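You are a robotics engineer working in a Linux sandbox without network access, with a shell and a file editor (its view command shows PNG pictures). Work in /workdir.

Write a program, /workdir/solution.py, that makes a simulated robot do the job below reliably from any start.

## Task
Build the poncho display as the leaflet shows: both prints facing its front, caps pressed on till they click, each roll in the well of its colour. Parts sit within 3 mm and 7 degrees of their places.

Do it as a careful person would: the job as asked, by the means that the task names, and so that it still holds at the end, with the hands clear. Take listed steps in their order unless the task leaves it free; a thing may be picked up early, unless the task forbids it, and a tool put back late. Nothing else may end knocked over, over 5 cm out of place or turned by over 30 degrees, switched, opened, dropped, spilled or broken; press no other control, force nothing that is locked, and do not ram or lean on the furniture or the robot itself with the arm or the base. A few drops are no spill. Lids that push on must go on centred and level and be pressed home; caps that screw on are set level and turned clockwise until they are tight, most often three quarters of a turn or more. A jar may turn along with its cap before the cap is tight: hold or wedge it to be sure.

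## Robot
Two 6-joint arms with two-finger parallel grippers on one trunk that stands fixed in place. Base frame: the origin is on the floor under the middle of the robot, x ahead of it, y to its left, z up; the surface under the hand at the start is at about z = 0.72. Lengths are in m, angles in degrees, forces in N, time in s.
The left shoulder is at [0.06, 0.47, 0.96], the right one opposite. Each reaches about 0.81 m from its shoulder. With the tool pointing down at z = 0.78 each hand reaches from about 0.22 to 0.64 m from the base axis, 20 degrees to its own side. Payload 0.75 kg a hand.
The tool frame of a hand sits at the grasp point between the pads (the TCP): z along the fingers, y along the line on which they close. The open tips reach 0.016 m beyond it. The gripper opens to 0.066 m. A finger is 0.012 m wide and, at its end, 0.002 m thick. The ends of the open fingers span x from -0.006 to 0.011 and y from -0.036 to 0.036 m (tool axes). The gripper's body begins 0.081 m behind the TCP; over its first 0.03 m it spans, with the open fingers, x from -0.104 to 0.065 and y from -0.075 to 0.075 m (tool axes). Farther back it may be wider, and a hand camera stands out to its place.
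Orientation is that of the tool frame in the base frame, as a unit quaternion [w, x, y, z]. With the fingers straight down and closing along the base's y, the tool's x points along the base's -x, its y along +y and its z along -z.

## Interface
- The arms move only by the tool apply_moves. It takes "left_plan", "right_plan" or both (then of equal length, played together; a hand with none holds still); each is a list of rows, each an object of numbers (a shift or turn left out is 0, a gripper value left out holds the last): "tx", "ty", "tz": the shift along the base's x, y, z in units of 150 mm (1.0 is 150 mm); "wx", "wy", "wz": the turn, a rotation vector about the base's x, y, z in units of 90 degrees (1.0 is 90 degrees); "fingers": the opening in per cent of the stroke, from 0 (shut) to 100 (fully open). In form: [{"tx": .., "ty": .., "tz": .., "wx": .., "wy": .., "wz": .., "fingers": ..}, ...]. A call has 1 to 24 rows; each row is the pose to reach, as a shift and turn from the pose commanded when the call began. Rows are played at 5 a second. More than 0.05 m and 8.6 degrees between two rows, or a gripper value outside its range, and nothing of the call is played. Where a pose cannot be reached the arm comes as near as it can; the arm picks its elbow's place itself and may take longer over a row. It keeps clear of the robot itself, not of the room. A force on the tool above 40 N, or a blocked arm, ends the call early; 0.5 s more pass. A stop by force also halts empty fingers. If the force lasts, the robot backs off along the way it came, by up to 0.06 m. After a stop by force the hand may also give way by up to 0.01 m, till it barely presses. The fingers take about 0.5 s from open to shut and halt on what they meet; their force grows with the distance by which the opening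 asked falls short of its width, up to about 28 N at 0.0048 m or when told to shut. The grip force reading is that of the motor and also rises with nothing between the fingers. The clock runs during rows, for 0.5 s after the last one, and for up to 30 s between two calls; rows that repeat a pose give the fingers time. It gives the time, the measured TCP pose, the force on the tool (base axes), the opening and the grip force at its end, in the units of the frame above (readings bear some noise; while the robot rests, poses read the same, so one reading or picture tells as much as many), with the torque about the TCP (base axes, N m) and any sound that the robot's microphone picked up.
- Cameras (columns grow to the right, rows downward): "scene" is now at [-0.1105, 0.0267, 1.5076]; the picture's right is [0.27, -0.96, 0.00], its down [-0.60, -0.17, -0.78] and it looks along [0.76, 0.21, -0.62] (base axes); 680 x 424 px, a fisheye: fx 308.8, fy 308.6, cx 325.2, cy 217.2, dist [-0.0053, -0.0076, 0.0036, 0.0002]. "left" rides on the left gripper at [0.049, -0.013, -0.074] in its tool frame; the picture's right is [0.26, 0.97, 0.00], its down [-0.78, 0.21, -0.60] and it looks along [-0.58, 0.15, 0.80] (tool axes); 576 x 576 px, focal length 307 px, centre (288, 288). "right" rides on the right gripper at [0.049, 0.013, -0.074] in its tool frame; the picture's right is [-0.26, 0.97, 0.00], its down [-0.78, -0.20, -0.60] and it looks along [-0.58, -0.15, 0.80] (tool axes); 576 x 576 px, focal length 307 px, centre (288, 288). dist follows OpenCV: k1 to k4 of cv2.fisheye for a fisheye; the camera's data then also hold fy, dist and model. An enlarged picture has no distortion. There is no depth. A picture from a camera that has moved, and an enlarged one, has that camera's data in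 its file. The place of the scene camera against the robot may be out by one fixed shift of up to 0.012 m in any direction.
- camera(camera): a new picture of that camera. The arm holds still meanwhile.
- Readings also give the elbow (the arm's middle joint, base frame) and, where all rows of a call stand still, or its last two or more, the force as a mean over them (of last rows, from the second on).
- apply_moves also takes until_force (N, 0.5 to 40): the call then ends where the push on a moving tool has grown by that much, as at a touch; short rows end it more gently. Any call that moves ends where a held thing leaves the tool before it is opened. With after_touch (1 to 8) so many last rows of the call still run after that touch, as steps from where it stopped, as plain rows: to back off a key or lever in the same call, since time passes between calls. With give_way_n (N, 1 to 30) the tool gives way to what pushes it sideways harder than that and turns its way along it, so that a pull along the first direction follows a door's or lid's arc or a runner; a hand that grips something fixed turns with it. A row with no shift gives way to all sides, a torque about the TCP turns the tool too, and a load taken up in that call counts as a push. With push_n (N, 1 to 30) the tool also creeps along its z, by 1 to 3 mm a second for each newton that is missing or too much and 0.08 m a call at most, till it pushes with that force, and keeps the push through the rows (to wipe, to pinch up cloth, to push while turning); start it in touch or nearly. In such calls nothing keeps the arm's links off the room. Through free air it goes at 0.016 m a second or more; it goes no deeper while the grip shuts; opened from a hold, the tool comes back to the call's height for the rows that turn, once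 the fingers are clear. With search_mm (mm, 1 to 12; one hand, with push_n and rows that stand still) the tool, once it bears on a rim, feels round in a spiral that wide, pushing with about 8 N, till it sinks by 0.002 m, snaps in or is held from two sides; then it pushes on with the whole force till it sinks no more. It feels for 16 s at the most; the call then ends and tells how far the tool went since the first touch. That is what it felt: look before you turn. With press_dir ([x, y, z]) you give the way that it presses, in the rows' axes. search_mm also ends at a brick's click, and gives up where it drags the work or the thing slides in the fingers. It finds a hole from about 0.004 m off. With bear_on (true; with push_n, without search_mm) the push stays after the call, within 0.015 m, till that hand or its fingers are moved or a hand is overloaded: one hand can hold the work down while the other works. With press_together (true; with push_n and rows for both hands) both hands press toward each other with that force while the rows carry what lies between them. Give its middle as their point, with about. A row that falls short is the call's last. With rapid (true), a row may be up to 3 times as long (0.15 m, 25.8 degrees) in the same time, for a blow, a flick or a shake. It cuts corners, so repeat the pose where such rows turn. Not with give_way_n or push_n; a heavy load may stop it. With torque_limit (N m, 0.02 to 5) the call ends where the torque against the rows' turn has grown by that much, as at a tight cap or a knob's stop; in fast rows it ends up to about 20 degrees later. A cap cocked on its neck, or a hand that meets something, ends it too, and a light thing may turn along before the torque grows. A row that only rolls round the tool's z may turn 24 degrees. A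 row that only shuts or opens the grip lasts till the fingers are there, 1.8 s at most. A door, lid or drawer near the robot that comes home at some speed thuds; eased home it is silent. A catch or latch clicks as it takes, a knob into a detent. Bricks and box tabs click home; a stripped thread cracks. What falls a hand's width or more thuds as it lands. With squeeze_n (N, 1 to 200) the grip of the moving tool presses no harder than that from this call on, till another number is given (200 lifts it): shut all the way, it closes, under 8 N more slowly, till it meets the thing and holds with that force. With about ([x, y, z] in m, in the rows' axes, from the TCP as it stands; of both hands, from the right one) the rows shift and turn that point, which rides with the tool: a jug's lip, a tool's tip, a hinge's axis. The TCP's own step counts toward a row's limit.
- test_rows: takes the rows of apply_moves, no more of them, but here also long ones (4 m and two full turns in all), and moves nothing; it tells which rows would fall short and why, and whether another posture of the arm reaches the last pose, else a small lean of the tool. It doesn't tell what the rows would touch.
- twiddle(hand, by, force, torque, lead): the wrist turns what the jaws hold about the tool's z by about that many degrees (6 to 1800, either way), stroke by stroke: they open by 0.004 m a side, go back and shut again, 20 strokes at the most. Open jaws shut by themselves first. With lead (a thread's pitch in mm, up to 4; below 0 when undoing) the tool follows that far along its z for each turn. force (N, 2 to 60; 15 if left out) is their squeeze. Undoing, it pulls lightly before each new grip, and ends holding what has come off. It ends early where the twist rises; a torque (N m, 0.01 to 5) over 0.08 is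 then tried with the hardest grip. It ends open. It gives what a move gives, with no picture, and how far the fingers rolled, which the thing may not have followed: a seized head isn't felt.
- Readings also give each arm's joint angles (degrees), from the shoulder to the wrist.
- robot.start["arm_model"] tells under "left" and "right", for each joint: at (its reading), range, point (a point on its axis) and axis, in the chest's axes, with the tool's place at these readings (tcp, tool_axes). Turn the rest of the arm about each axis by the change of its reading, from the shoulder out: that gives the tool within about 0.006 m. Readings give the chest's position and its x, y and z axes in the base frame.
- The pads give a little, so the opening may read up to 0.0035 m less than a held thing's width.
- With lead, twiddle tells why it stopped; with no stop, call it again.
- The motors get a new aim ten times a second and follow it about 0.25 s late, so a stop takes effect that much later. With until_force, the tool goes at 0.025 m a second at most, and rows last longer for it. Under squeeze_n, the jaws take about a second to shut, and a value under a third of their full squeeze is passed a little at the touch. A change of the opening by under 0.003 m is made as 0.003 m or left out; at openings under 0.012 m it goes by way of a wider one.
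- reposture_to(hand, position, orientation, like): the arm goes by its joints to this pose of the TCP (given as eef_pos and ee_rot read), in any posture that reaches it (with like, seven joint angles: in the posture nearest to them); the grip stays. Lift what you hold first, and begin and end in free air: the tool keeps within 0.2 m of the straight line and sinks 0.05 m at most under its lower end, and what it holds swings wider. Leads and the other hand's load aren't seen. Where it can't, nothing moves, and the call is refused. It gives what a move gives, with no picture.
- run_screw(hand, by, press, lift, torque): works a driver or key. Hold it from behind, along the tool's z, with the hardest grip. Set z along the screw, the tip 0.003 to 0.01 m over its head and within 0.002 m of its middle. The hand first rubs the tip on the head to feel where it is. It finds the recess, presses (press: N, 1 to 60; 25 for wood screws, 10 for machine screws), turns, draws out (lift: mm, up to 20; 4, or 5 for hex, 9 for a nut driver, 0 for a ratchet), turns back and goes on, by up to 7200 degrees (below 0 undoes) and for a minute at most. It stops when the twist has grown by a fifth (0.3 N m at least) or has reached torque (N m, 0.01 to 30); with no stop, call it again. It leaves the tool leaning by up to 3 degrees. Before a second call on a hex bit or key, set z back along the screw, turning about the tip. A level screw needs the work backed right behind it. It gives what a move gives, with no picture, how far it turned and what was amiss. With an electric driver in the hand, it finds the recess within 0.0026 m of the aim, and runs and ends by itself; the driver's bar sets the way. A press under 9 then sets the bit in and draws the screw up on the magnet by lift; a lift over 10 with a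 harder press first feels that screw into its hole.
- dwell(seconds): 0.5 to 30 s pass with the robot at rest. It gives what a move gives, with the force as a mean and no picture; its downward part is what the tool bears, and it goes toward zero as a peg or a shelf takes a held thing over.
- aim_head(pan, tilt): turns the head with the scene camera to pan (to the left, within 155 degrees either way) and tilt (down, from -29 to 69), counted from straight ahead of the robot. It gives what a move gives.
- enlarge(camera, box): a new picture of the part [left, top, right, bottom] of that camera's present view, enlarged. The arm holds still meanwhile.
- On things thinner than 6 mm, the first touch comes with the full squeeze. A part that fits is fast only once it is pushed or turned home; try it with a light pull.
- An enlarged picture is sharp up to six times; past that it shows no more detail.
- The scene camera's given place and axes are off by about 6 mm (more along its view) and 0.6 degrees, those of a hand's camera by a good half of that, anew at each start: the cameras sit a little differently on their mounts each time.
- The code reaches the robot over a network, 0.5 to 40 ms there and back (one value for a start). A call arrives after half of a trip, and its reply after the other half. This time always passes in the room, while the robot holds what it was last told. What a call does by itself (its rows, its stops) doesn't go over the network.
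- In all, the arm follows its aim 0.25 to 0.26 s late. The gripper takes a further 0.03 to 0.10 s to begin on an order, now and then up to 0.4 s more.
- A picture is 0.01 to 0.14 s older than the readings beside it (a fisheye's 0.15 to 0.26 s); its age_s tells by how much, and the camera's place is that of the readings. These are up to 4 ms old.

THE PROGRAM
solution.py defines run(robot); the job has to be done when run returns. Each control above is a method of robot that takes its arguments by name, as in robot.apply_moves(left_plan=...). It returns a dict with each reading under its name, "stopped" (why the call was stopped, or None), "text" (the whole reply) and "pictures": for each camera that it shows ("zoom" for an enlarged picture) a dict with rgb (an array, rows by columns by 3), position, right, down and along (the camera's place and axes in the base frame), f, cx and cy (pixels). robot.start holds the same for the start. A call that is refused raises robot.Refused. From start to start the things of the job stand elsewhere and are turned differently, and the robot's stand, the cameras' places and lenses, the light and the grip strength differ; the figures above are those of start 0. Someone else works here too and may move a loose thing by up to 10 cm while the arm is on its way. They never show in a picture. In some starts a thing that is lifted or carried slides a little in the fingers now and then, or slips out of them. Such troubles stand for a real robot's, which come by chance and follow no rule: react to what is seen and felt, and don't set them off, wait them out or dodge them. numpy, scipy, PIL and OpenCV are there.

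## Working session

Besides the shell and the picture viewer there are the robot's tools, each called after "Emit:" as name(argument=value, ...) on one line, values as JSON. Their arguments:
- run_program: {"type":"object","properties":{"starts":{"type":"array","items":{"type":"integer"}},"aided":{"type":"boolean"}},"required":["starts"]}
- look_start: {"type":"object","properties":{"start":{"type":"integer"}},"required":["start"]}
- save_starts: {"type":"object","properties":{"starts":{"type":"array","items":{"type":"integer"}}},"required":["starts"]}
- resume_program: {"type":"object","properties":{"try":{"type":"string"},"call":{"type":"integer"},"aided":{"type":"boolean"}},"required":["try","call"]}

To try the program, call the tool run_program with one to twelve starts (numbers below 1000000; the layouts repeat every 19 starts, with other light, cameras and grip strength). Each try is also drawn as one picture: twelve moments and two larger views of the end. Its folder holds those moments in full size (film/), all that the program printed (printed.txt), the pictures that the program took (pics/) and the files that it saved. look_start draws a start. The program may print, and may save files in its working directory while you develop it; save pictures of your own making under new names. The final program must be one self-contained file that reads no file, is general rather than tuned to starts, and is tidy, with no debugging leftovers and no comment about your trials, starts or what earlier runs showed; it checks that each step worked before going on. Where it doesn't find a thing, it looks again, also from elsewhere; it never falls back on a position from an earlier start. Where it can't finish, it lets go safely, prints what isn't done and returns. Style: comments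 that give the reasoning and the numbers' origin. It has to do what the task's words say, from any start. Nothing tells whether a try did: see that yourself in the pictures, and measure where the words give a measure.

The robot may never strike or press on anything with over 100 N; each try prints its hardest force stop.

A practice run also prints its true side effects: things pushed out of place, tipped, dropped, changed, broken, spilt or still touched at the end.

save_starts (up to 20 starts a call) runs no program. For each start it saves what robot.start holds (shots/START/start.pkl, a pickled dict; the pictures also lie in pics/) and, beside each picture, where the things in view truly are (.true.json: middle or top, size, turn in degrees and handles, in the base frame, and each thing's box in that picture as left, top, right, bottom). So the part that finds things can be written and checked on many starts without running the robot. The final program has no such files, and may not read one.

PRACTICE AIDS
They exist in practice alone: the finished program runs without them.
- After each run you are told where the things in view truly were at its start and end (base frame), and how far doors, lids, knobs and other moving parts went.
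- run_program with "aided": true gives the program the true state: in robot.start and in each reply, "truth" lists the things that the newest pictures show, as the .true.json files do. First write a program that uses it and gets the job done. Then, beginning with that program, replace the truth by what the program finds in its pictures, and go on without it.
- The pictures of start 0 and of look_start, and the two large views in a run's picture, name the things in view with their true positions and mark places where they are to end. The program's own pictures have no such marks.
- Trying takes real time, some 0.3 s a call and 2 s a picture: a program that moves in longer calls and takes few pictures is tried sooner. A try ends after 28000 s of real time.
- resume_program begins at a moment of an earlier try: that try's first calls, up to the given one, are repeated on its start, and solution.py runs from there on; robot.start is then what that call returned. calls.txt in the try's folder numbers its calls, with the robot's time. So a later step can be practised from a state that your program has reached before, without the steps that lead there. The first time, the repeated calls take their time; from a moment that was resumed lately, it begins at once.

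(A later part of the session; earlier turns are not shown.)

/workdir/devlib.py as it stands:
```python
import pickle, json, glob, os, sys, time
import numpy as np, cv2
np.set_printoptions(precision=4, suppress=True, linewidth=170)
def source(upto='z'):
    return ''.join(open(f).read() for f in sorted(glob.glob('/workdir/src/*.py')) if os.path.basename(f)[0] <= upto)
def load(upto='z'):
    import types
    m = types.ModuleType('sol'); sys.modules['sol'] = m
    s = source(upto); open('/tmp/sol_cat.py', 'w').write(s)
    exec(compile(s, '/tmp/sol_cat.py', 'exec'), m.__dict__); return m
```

```bash
cd /workdir; cat src/i_fitting.py src/j_job.py dev.py x3.py
```

```text
# ------------------------------------------------------------------- fitting parts together

@dataclass
class Tuck:
    """A way into a close fit: tipped, a part's low corner finds the hole and then its walls.

    The walls hold the part while it is set upright, so the arm needs to be true only to 2 mm.
    All but the last figure are pairs, for the part's x and y."""
    corner: np.ndarray              # of the foot
    tilt: np.ndarray                # degrees by which the top leans that way
    inset: np.ndarray               # how far short of the wall the corner comes down
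    beyond: np.ndarray              # how far past the wall the soft arm is then sent
    sink: float                     # how far below the rim it is sent meanwhile

    def pose(self, height, across=(-1, -1), tipped=(1, 1)):
        """The part against the rim: across runs from the inset (-1) to beyond the wall (1)."""
        side = np.multiply(across, np.where(np.greater(across, 0), self.beyond, self.inset))
        x, y = np.radians(self.tilt * tipped)
        return pose(spin([-y, x, 0]), np.r_[self.corner + side, height]) @ shift(*-self.corner)

    def poses(self):
        """One for each row: down, then to the wall and upright, first in x and then in y."""
        state, rows = np.array([HOVER, -1, -1, 1, 1]), []

        def go(count, **changes):
            end = np.array([changes.get(name, value) for name, value in zip(('z', 'x', 'y', 'tip_x', 'tip_y'), state)])
            rows.extend(np.linspace(state, end, count + 1)[1:])
            state[:] = end

        go(6, z=-self.sink)
        for axis, tilt in zip('xy', self.tilt):
            if tilt:
                go(5, **{axis: 1})
                go(int(abs(tilt) / 1.6) + 3, **{'tip_' + axis: 0})
        go(4, z=-self.sink - 0.003, x=0.3, y=0.3)
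        return np.array([self.pose(row[0], row[1:3], row[3:]) for row in rows])


def mirrored(corner, tilt, inset, beyond, sink):
    """The tuck toward each corner; lengths are given in millimetres."""
    signs = itertools.product(*[(1, -1) if each else (1,) for each in tilt])
    return [Tuck(np.multiply(corner, sign) * MM, np.multiply(tilt, sign), np.multiply(inset, sign) * MM,
                 np.multiply(beyond, sign) * MM, sink * MM) for sign in signs]


HOVER = 0.007
TUCKS = {
    POST: mirrored((11, 11), (10, 10), (3, 3), (3.5, 3.5), 4.5),
    # 4 degrees lift the sign's far corner over the peg; the posts give way to it.
    SIGN: mirrored((136, 0), (4, 0), (3, 0), (2, 0), 8),
    STRIP: mirrored((100, 2.5), (1, 15), (2, 1.8), (3, 4.5), 3),
    ROLL: mirrored((19, 0), (8, 0), (3, 0), (3.5, 0), 5) + mirrored((0, 19), (0, 8), (0, 3), (0, 3.5), 5),
}


class Fitter(Handler):
    def tucks_for(self, part, rim):
        """The tucks that the hand and the part have room for, the easiest first."""
        arm, tucks, grip = self.holder(part), TUCKS[part.shape], inverse(part.local)
        frames = np.array([rim @ tuck.pose(0, (0, 0)) for tuck in tucks])
        joints, span = joints_for(arm.hand, frames @ grip)
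        obstacles = self.planner.obstacles(but=part)
        costs = strain(joints, span) + beyond(-arm_gaps(arm.hand, joints, arm.width, obstacles), -0.012, 0.003)
        if part.shape is not SIGN:
            others = [(solid, 0) for other in self.scene.parts[1:] if other.known and other is not part
                      for solid in other.solids()]
            costs += beyond(-gaps(frames, SKINS[part.shape], others), -0.008, 0.002)
        return [tucks[k] for k in np.argsort(costs) if costs[k] < costs.min() + 3] or tucks

    def height_over(self, part, frame):
        """Of the highest point of a part's foot over the origin of a frame."""
        corners = part.shape.solids[0].corners
        return carry(inverse(frame) @ part.world(), corners[corners[:, 2] < MM])[:, 2].max()

    def tuck_in(self, part, rim, depth, targets):
        """Puts a held part into its hole; rim() gives its upright pose with the foot at the rim."""
        arm = self.holder(part)
        tucks = self.tucks_for(part, rim())
        for attempt in range(6):
            tuck = tucks[attempt // 2 % len(tucks)]
            self.move_part(part, [rim() @ tuck.pose(HOVER + 0.005), rim() @ tuck.pose(HOVER)])
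            self.measure(part, targets)
            arm.run(arm.path_through(rim() @ tuck.poses() @ inverse(part.local)))
            if part.shape in (SIGN, STRIP):
                # With one end on the rim, a plate turns in the fingers and the arm cannot tell.
                self.measure(part, targets)
            if self.height_over(part, rim()) < -0.002 and self.push_down(part, rim() @ shift(z=-depth)):
                return
            self.move_part(part, [shift(z=HOVER + 0.005 - self.height_over(part, rim())) @ part.world()], free=False)
        raise Trouble(f'the {part.name} does not go in')

    def push_down(self, part, seat):
        """Slides a part that has entered its hole down to a seat, rocking it if it sticks."""
        arm = self.holder(part)
        self.move_part(part, [shift(z=-0.002) @ seat], 0.2, free=False)
        for force in (4, 8):
            if self.height_over(part, seat) < 0.0025:
                break
            angles = np.linspace(0, 4 * np.pi, 20)
            sway = 0.003 * np.sin(angles / 4)
            frames = shift(sway * np.cos(angles), sway * np.sin(angles), -0.002) @ seat
            pushes = np.outer(np.minimum(np.sin(angles / 4) * 2, 1), wrench(seat[:3, 3], (0, 0, -force)))
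            arm.run(arm.path_through(frames @ inverse(part.local)), pushes=pushes)
        return self.height_over(part, seat) < 0.0035

    def press_on(self, cap, post, seat):
        """Sets a held cap over a post's peg and presses until it clicks."""
        arm, spot = self.holder(cap), inverse(post.world()) @ seat

        def over(height):
            return post.world() @ spot @ shift(z=height)

        for attempt in range(8):
            self.move_part(cap, [over(PEG_HIGH + 0.012)], free=False)
            if attempt % 2 == 0:
                self.move_part(cap, [over(PEG_HIGH + 0.004)], 0.1)
                self.measure(cap, [post], over(0)[None, :3, 3])
            self.move_part(cap, [over(PEG_HIGH + 0.0015)], 0.1)
            log('CAP hover', mmdeg(inverse(over(PEG_HIGH)) @ cap.world()))
            self.move_part(cap, [over(0)], 0.05, free=False)
            log('CAP down', mmdeg(inverse(over(0)) @ cap.world()))
            if self.height_over(cap, over(0)) < PEG_HIGH - 0.002:
                break
        arm.heard, goal = '', arm.joints_for(over(-0.001) @ inverse(cap.local))
        for force in (6, 11, 16, 21, 26, 31):
            arm.run([goal] * 3, pushes=np.outer(np.linspace(force - 3, force, 3), wrench(seat[:3, 3], (0, 0, -1))))
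            log('CAP force', force, mmdeg(inverse(over(0)) @ cap.world()), _Log.last[arm.hand + '_ft_force'], arm.width)
            if 'click' in arm.heard:
                break
        arm.run([arm.joints.true()] * 4, pushes=np.outer(np.linspace(force, 0, 5)[1:], wrench(seat[:3, 3], (0, 0, -1))))
        if 'click' not in arm.heard:
            raise Trouble('the cap does not click')


# --------------------------------------------------------------------------------- the job

class Job(Fitter):
    def __init__(self, robot):
        super().__init__(robot)
        self.seats = {}             # of the parts that are in place, in the plinth's frame

    def nearest(self, parts, place):
        return min((part for part in parts if part not in self.seats),
                   key=lambda part: (self.holder(part) is None, np.linalg.norm(part.world()[:3, 3] - place)))

    def leave(self, part, seat):
        """Lets go of a part that is in its seat, and makes sure that it sits there."""
        plinth = self.scene.plinth
        self.let_go(part, plinth.world() @ seat, plinth)
        log('LEFT', part.name, mmdeg(inverse(seat) @ part.local))
        self.seats[part] = seat

    def place_plinth(self):
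        for _ in range(3):
            plinth, goal = self.scene.plinth, self.planner.plinth_place()
            distance, angle = apart(plinth.world(), goal)
            log('PLINTH', plinth.world()[:2, 3].round(3).tolist(), yaw_of(plinth.world()), '->', goal[:2, 3].round(3).tolist(), yaw_of(goal))
            if distance < (0.025 if plinth.world()[0, 3] < HANDY[0] + 0.025 else 0.012) and angle < 5 * DEG:
                break
            self.slide_plinth(goal)

    def fit_into_plinth(self, part, seat, heights=(0.0,)):
        """A part may be let go some heights above its seat if the hand cannot get down there."""
        plinth, heights = self.scene.plinth, np.array(heights)
        turns = ALL_ROUND if part.shape.outline else np.eye(4)[None]
        seats = plinth.world() @ seat @ (shift(z=heights)[:, None] @ turns).reshape(-1, 4, 4)
        goal = Berth(seats, plinth.world()[2, 3] + 0.014, np.repeat((heights / 0.008) ** 2, len(turns)))
        chosen = inverse(plinth.world()) @ self.bring(part, goal)
        self.tuck_in(part, lambda: plinth.world() @ shift(z=-chosen[2, 3]) @ chosen, -chosen[2, 3], [plinth])
        self.leave(part, shift(z=seat[2, 3] - chosen[2, 3]) @ chosen)

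    def fit_post(self, socket):
        seat = shift(*SOCKETS[socket]) @ turn_z(180 * socket)
        self.fit_into_plinth(self.nearest(self.scene.posts, (self.scene.plinth.world() @ seat)[:3, 3]), seat)

    def fit_sign(self):
        scene, seat = self.scene, shift(y=SOCKETS[0][1], z=SOCKETS[0][2] + GROOVE_FLOOR)
        posts = sorted(scene.posts, key=lambda post: post.local[0, 3])

        def rim():
            tops = np.array([carry(post.world(), np.array([[0, 0, POST_HIGH]]))[0] for post in posts])
            return shift(*tops.mean(0)) @ turn_z(np.degrees(np.arctan2(*(tops[1] - tops[0])[1::-1])))

        # From up to 6 cm above its seat the sign slides down the grooves by itself.
        heights = np.linspace(0, 0.06, 5)
        goal = Berth(scene.plinth.world() @ seat @ shift(z=heights), rim()[2, 3] + 0.022, (heights / 0.025) ** 2)
        chosen = self.bring(scene.sign, goal)
        self.tuck_in(scene.sign, rim, rim()[2, 3] - chosen[2, 3], posts)
        self.leave(scene.sign, seat)

    def fit_cap(self, socket):
        scene = self.scene
        post = sorted(scene.posts, key=lambda post: post.local[0, 3])[socket]
        top = post.world() @ shift(PEG_X, 0, POST_HIGH)
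        cap = self.nearest(scene.caps, top[:3, 3])
        seat = self.bring(cap, Berth(top @ ALL_ROUND, top[2, 3] + PEG_HIGH + 0.014))
        self.press_on(cap, post, seat)
        self.leave(cap, inverse(scene.plinth.world()) @ seat)

    def fit_strip(self):
        self.fit_into_plinth(self.scene.strip, shift(*SLOT))

    def fit_roll(self, well):
        self.fit_into_plinth(self.scene.rolls[well], shift(*WELLS[well]), (0, 0.012))

    def steps(self):
        """The leaflet's steps; within one, the side that is farther from the parts comes first."""
        left_first = 1 if self.scene.plinth.world()[1, 0] < 0 else -1
        sides, wells = range(2)[::left_first], range(6)[::-left_first]
        return ([('plinth within reach', self.place_plinth)]
                + [('post', self.fit_post, side) for side in sides] + [('sign', self.fit_sign)]
                + [('cap', self.fit_cap, side) for side in sides] + [('strip', self.fit_strip)]
                + [('plinth within reach', self.place_plinth)] + [('roll', self.fit_roll, well) for well in wells])


# ===================================================================== development hooks
import pickle as _pk, time as _time, io as _io, traceback as _tb, os as _os
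np.set_printoptions(precision=2, suppress=True, linewidth=200)
class _Log:
    f = open('dev.txt', 'w'); bin = open('dev.pkl', 'wb'); calls = 0; t = 0; views = 0; truth = None; cpu0 = _time.process_time()
def log(*a):
    print(f'[{_Log.calls:3d} {_Log.t:5.0f}s]', *a, file=_Log.f, flush=True)
def dump(*a): _pk.dump(a, _Log.bin); _Log.bin.flush()
class _Robot:
    def __init__(s, r): s._r = r; s.start = r.start; s.Refused = r.Refused
    def __getattr__(s, name):
        def call(**kw):
            try: rep = getattr(s._r, name)(**kw)
            except Exception as e: log('REFUSED', name, str(e)[:300]); raise
            finally: _Log.calls += 1
            _Log.t = rep.get('time_s', _Log.t); _Log.last = rep
            if rep.get('truth'): _Log.truth = rep['truth']
            if name not in ('enlarge', 'camera'):
                extra = [l for l in rep['text'].split('\n') if l and not l.startswith(('time_s', 'left_', 'right_', 'chest', 'head', 'left joints allow', 'right joints allow'))]
                if extra or rep['stopped']: log('   text:', name, extra, rep['stopped'] if rep['stopped'] not in extra else '')
            return rep
        return call
def mmdeg(T): x = untwist(T); return np.r_[x[:3] * 1e3, np.degrees(x[3:])].round(1)
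_view = Scene.view
def _view2(self, points, arm=None):
    v = _view(self, points, arm); _Log.views += 1; v.no = _Log.views; v.cam = arm.hand if arm else 'scene'
    dump('view', v.no, v.cam, _Log.calls, cv2.imencode('.jpg', v.rgb[..., ::-1], [1, 96])[1].tobytes(), v.focal, v.centre, v.eye.world(), _Log.truth); return v
Scene.view = _view2
_fit = Scene.fit
_SH = {BOARD: 'BOARD', PLINTH: 'PLINTH', SIGN: 'SIGN', STRIP: 'STRIP', POST: 'POST', CAP: 'CAP', ROLL: 'ROLL'}
def _fit2(self, view, part, doubt=None):
    t = _time.process_time(); m = _fit(self, view, part, doubt); exp = inverse(view.eye.world()) @ part.world(); cov = self.covers(view, part)
    E = visible_edges(view, part.shape, m.relative, cov)
    d = self.belief.doubt(part, view.eye) + spread(0.2, 0.1) if doubt is None else doubt
    dump('fit', view.no, part.name, _SH[part.shape], exp, d, m.relative, m.share, E.astype(np.float32), [(s.corners.astype(np.float32), s.planes.astype(np.float32), g) for s, g in cov])
    log(f'   fit v{view.no} {view.cam[0]} {part.name} n={m.count} share={m.share:.2f} d={mmdeg(inverse(exp) @ m.relative)} {_time.process_time() - t:.1f}s')
    return m
Scene.fit = _fit2
_follow = Arm.follow
def _follow2(self, path, speed=1.0, opening=None, free=True, **o):
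    q0 = self.joints.reading.copy(); t0 = _Log.t; r = _follow(self, path, speed, opening, free, **o)
    goal = np.array(path[-1]); T = tool_at(self.hand, goal); e = (self.joints.world()[:3, 3] - T[:3, 3]) * 1e3
    cmd = joints_for(self.hand, self.command)[0]
    dump('move', self.hand, q0, np.array(path) - self.joints.offset, cmd, self.joints.reading.copy(), free, speed, self.width)
    log(f'   {self.hand[0]} move {_Log.t - t0:.1f}s to {T[:3, 3].round(3).tolist()} err {e.round(1)} dq {np.degrees(self.joints.true() - goal).round(2)} w={self.width * 1e3:.1f} F={_Log.last[self.hand + "_ft_force"]}')
    return r
Arm.follow = _follow2
class _P(_pk.Pickler):
    def persistent_id(s, o):
        if isinstance(o, _Robot): return ('robot',)
        if isinstance(o, Shape): return ('g', _SH[o])
        if isinstance(o, type) and globals().get(o.__name__) is o and o.__module__ == Scene.__module__: return ('g', o.__name__)
    def reducer_override(s, o):
        if not isinstance(o, (type, Shape, _Robot)) and type(o).__module__ == Scene.__module__ and hasattr(o, '__dict__') and not callable(o): return (object.__new__, (type(o),), o.__dict__)
        return NotImplemented
def checkpoint(job, tag):
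    _P(open(f'ck_{_Log.calls}_{tag}.pkl', 'wb')).dump((job, _Log.calls, _Log.views)); log('CHECKPOINT', tag, 'cpu', round(_time.process_time() - _Log.cpu0))
def restore(robot, path):
    class U(_pk.Unpickler):
        def persistent_load(s, p): return robot if p[0] == 'robot' else globals()[p[1]]
    job, _Log.calls, _Log.views = U(open(path, 'rb')).load(); return job

def _trace(cls, name, fmt):
    f = getattr(cls, name)
    def g(self, *a, **k):
        t = _time.process_time(); r = f(self, *a, **k); log(name.upper(), fmt(self, r, *a), f'{_time.process_time() - t:.1f}s cpu'); return r
    setattr(cls, name, g)
def _desc(g): return f"x{g[0,3]*1e3:.0f} z{g[2,3]*1e3:.0f} lean{np.degrees(np.arccos(-g[2,2])):.0f} head{np.degrees(np.arctan2(g[1,2],g[0,2])):.0f}{' rolled' if g[2,0]>1e-6 else ''}"
_trace(Planner, 'leg', lambda s, r, part, *a: f'{part.name} cost {r.cost:.1f} ' + (f'{r.arm.hand} {r.berth.kind} [{_desc(r.grip)}]' + (f' -> [{_desc(r.next_grip)}]' if r.next_grip is not None else '') if r.arm else ''))
_trace(Planner, 'hook', lambda s, r, arm, *a: f'{arm.hand} {r is not None and _desc(r)}')
_trace(Fitter, 'height_over', lambda s, r, part, frame: f'{part.name} {r*1e3:.1f} rel {mmdeg(inverse(frame) @ part.world())}')
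_trace(Arm, 'insist', lambda s, r, tool: f'{s.hand} lag {r*1e3:.1f} err {((s.tool.world()[:3,3]-tool[:3,3])*1e3).round(1)} effort {np.degrees(s.effort).round(1)} F {_Log.last[s.hand+"_ft_force"]}')
_trace(Arm, 'grip', lambda s, r, o: f'{s.hand} {o*1e3:.0f} -> {s.width*1e3:.1f}')
RESUME = None
def run(robot):
    robot = _Robot(robot)
    try:
        if RESUME: h = restore(robot, RESUME)
        else:
            h = Job(robot); h.survey(); h.done = 0
            for arm in h.scene.arms: h.calibrate(arm, 4)
            checkpoint(h, 'cal')
        steps = h.steps()
        while h.done < len(steps):
            name, f, *a = steps[h.done]; log('STEP', h.done, name, a)
            try: f(*a)
            except Trouble as e:
                log('TROUBLE', _tb.format_exc()[-500:]); print(name, e)
                if name not in ('cap', 'strip', 'roll'): break
                for arm in h.scene.arms:
                    p = h.held_by(arm)
                    if p:
                        p.put(h.belief, p.world(), RESTING); arm.grip(p.shape.opening); arm.glide([arm.tool.world() @ shift(z=-BACK)], free=False); h.seats[p] = None
            h.done += 1; checkpoint(h, f'step{h.done}')
        for arm in h.scene.arms: h.park(arm)
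    except Exception:
        log(_tb.format_exc()); print(_tb.format_exc()[-600:])
```

```bash
cd /workdir; grep -h "LEFT" runs/013_start*/dev.txt | cut -c1-110; grep -h "GRIP" runs/013_start5/dev.txt | cut -c1-60 | head -24; grep -h "text:" runs/013_start*/dev.txt | cut -c1-330 | sort -k5 | uniq -f4 | head -30; cat fake.py | head -60
```

```text
[180   265s] LEFT post [ 0.2 -0.1  0.2 -0.   0.2 -0.2]
[116   187s] LEFT post [-0.4  0.4 -0.5 -0.   0.  -0.1]
[136   226s] LEFT post [-0.1  0.2 -0.7  1.  -0.2 -2.8]
[158   268s] LEFT sign [ 1.  -0.2  0.7 -0.   0.   0.3]
[256   435s] LEFT strip [-0.5  0.3 -0.1  1.  -0.1 -0.1]
[292   502s] LEFT red roll [ 0.8 -0.1  1.8 -0.5 -0.3 -0. ]
[325   571s] LEFT yellow roll [ 0.9  0.9  1.8 -0.2  0.6  0.1]
[347   622s] LEFT green roll [-0.6  0.4  2.1  0.  -0.1  0. ]
[371   666s] LEFT blue roll [ 1.4 -0.6  1.1  0.7  0.1  0.1]
[416   752s] LEFT purple roll [ 0.1 -0.8  1.3 -0.1  0.1  0. ]
[ 77   144s] LEFT post [ 0.4  0.7  1.  -0.7  0.1 -0.3]
[ 98   187s] LEFT post [-0.3 -0.1 -0.3  0.1  0.2  0.2]
[121   230s] LEFT sign [-0.  -2.  -0.3 -0.6  0.3 -0.2]
[230   407s] LEFT strip [-0.3  0.2 -0.8  0.5  0.1 -0. ]
[267   483s] LEFT blue roll [-1.  -1.   1.1  0.2  0.1  0.1]
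[286   518s] LEFT green roll [ 0.2  0.8  1.3 -0.2 -0.1  0.1]
[305   549s] LEFT yellow roll [ 1.1  0.4  1.6 -0.2  0.  -0. ]
[324   581s] LEFT orange roll [-0.6 -1.   1.8  0.3 -0.1  0.1]
[342   610s] LEFT red roll [ 0.9  0.2  1.6 -0.2  0.3  0. ]
[ 45    86s] GRIP right 0 -> 20.9 0.0s cpu
[ 53    98s] GRIP right 46 -> 45.9 0.0s cpu
[ 62   115s] GRIP left 0 -> 20.9 0.0s cpu
[ 74   142s] GRIP left 46 -> 45.8 0.0s cpu
[ 83   160s] GRIP right 0 -> 21.0 0.0s cpu
[ 95   185s] GRIP right 46 -> 46.0 0.0s cpu
[104   200s] GRIP right 0 -> 4.1 0.0s cpu
[118   228s] GRIP right 26 -> 26.1 0.0s cpu
[126   243s] GRIP right 0 -> 29.5 0.0s cpu
[136   262s] GRIP right 54 -> 53.5 0.0s cpu
[147   282s] GRIP left 0 -> 29.6 0.0s cpu
[195   346s] GRIP left 54 -> 53.5 0.0s cpu
[206   369s] GRIP right 0 -> 3.9 0.0s cpu
[227   405s] GRIP right 26 -> 25.9 0.0s cpu
[237   424s] GRIP left 0 -> 36.4 0.0s cpu
[246   440s] GRIP left 58 -> 58.4 0.0s cpu
[253   457s] GRIP left 0 -> 36.5 0.0s cpu
[264   481s] GRIP left 58 -> 57.5 0.0s cpu
[272   494s] GRIP left 0 -> 36.7 0.0s cpu
[283   516s] GRIP left 58 -> 57.6 0.0s cpu
[291   527s] GRIP left 0 -> 36.9 0.0s cpu
[302   547s] GRIP left 58 -> 57.8 0.0s cpu
[310   559s] GRIP left 0 -> 36.6 0.0s cpu
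[321   579s] GRIP left 58 -> 57.6 0.0s cpu
[185   310s]    text: apply_moves ['heard: snap'] None
[195   346s]    text: apply_moves ['heard: thud'] None
[302   522s]    text: apply_moves ['stopped in row 1 (left hand): the held thing left the tool; the commanded pose is now the measured one'] 
[124   164s]    text: apply_moves ['stops so far: 1', 'stopped in row 2 (left hand): the arm was blocked (hand on something outside); the commanded pose is now the measured one'] 
[100   140s]    text: apply_moves ['stops so far: 1'] None
[ 97   137s]    text: apply_moves ['stops so far: 1', 'stopped in row 2 (right hand): the arm was blocked (hand on something outside); the commanded pose is now the measured one'] 
[ 98   138s]    text: apply_moves ['stops so far: 1'] None
from devlib import *
S=load('g'); globals().update({k:v for k,v in S.__dict__.items() if not k.startswith('__')})
class Fake:
    def __init__(s,i): s.start=pickle.load(open(f'/workdir/shots/{i}/start.pkl','rb'))
def truth_scene(i):
    sc=Scene(Fake(i)); tr=json.load(open(f'/workdir/shots/{i}/pics/000_scene.true.json'))['things']
    def T(t,z=0): return shift(*t['centre'][:2],BOARD_TOP+z)@turn_z(t['yaw'])
    def get(n): return [t for t in tr if n in t['name']]
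    sc.board.put(sc.belief,T(get('board')[0]),RESTING); sc.plinth.put(sc.belief,T(get('plinth')[0],.04),RESTING)
    for p,t in zip([sc.sign,sc.strip,*sc.posts,*sc.caps,*sc.rolls],get('sign')+get('strip')+get('post')+get('cap')+[get(c+' poncho')[0] for c in ROLL_COLOURS]):
        p.put(sc.belief,T(t),RESTING); sc.stands+=[s.at(inverse(sc.board.world())@p.world()) for s in p.shape.stand]
    for a in sc.arms: a.joints.reading=PARKED.copy()
    return sc
```

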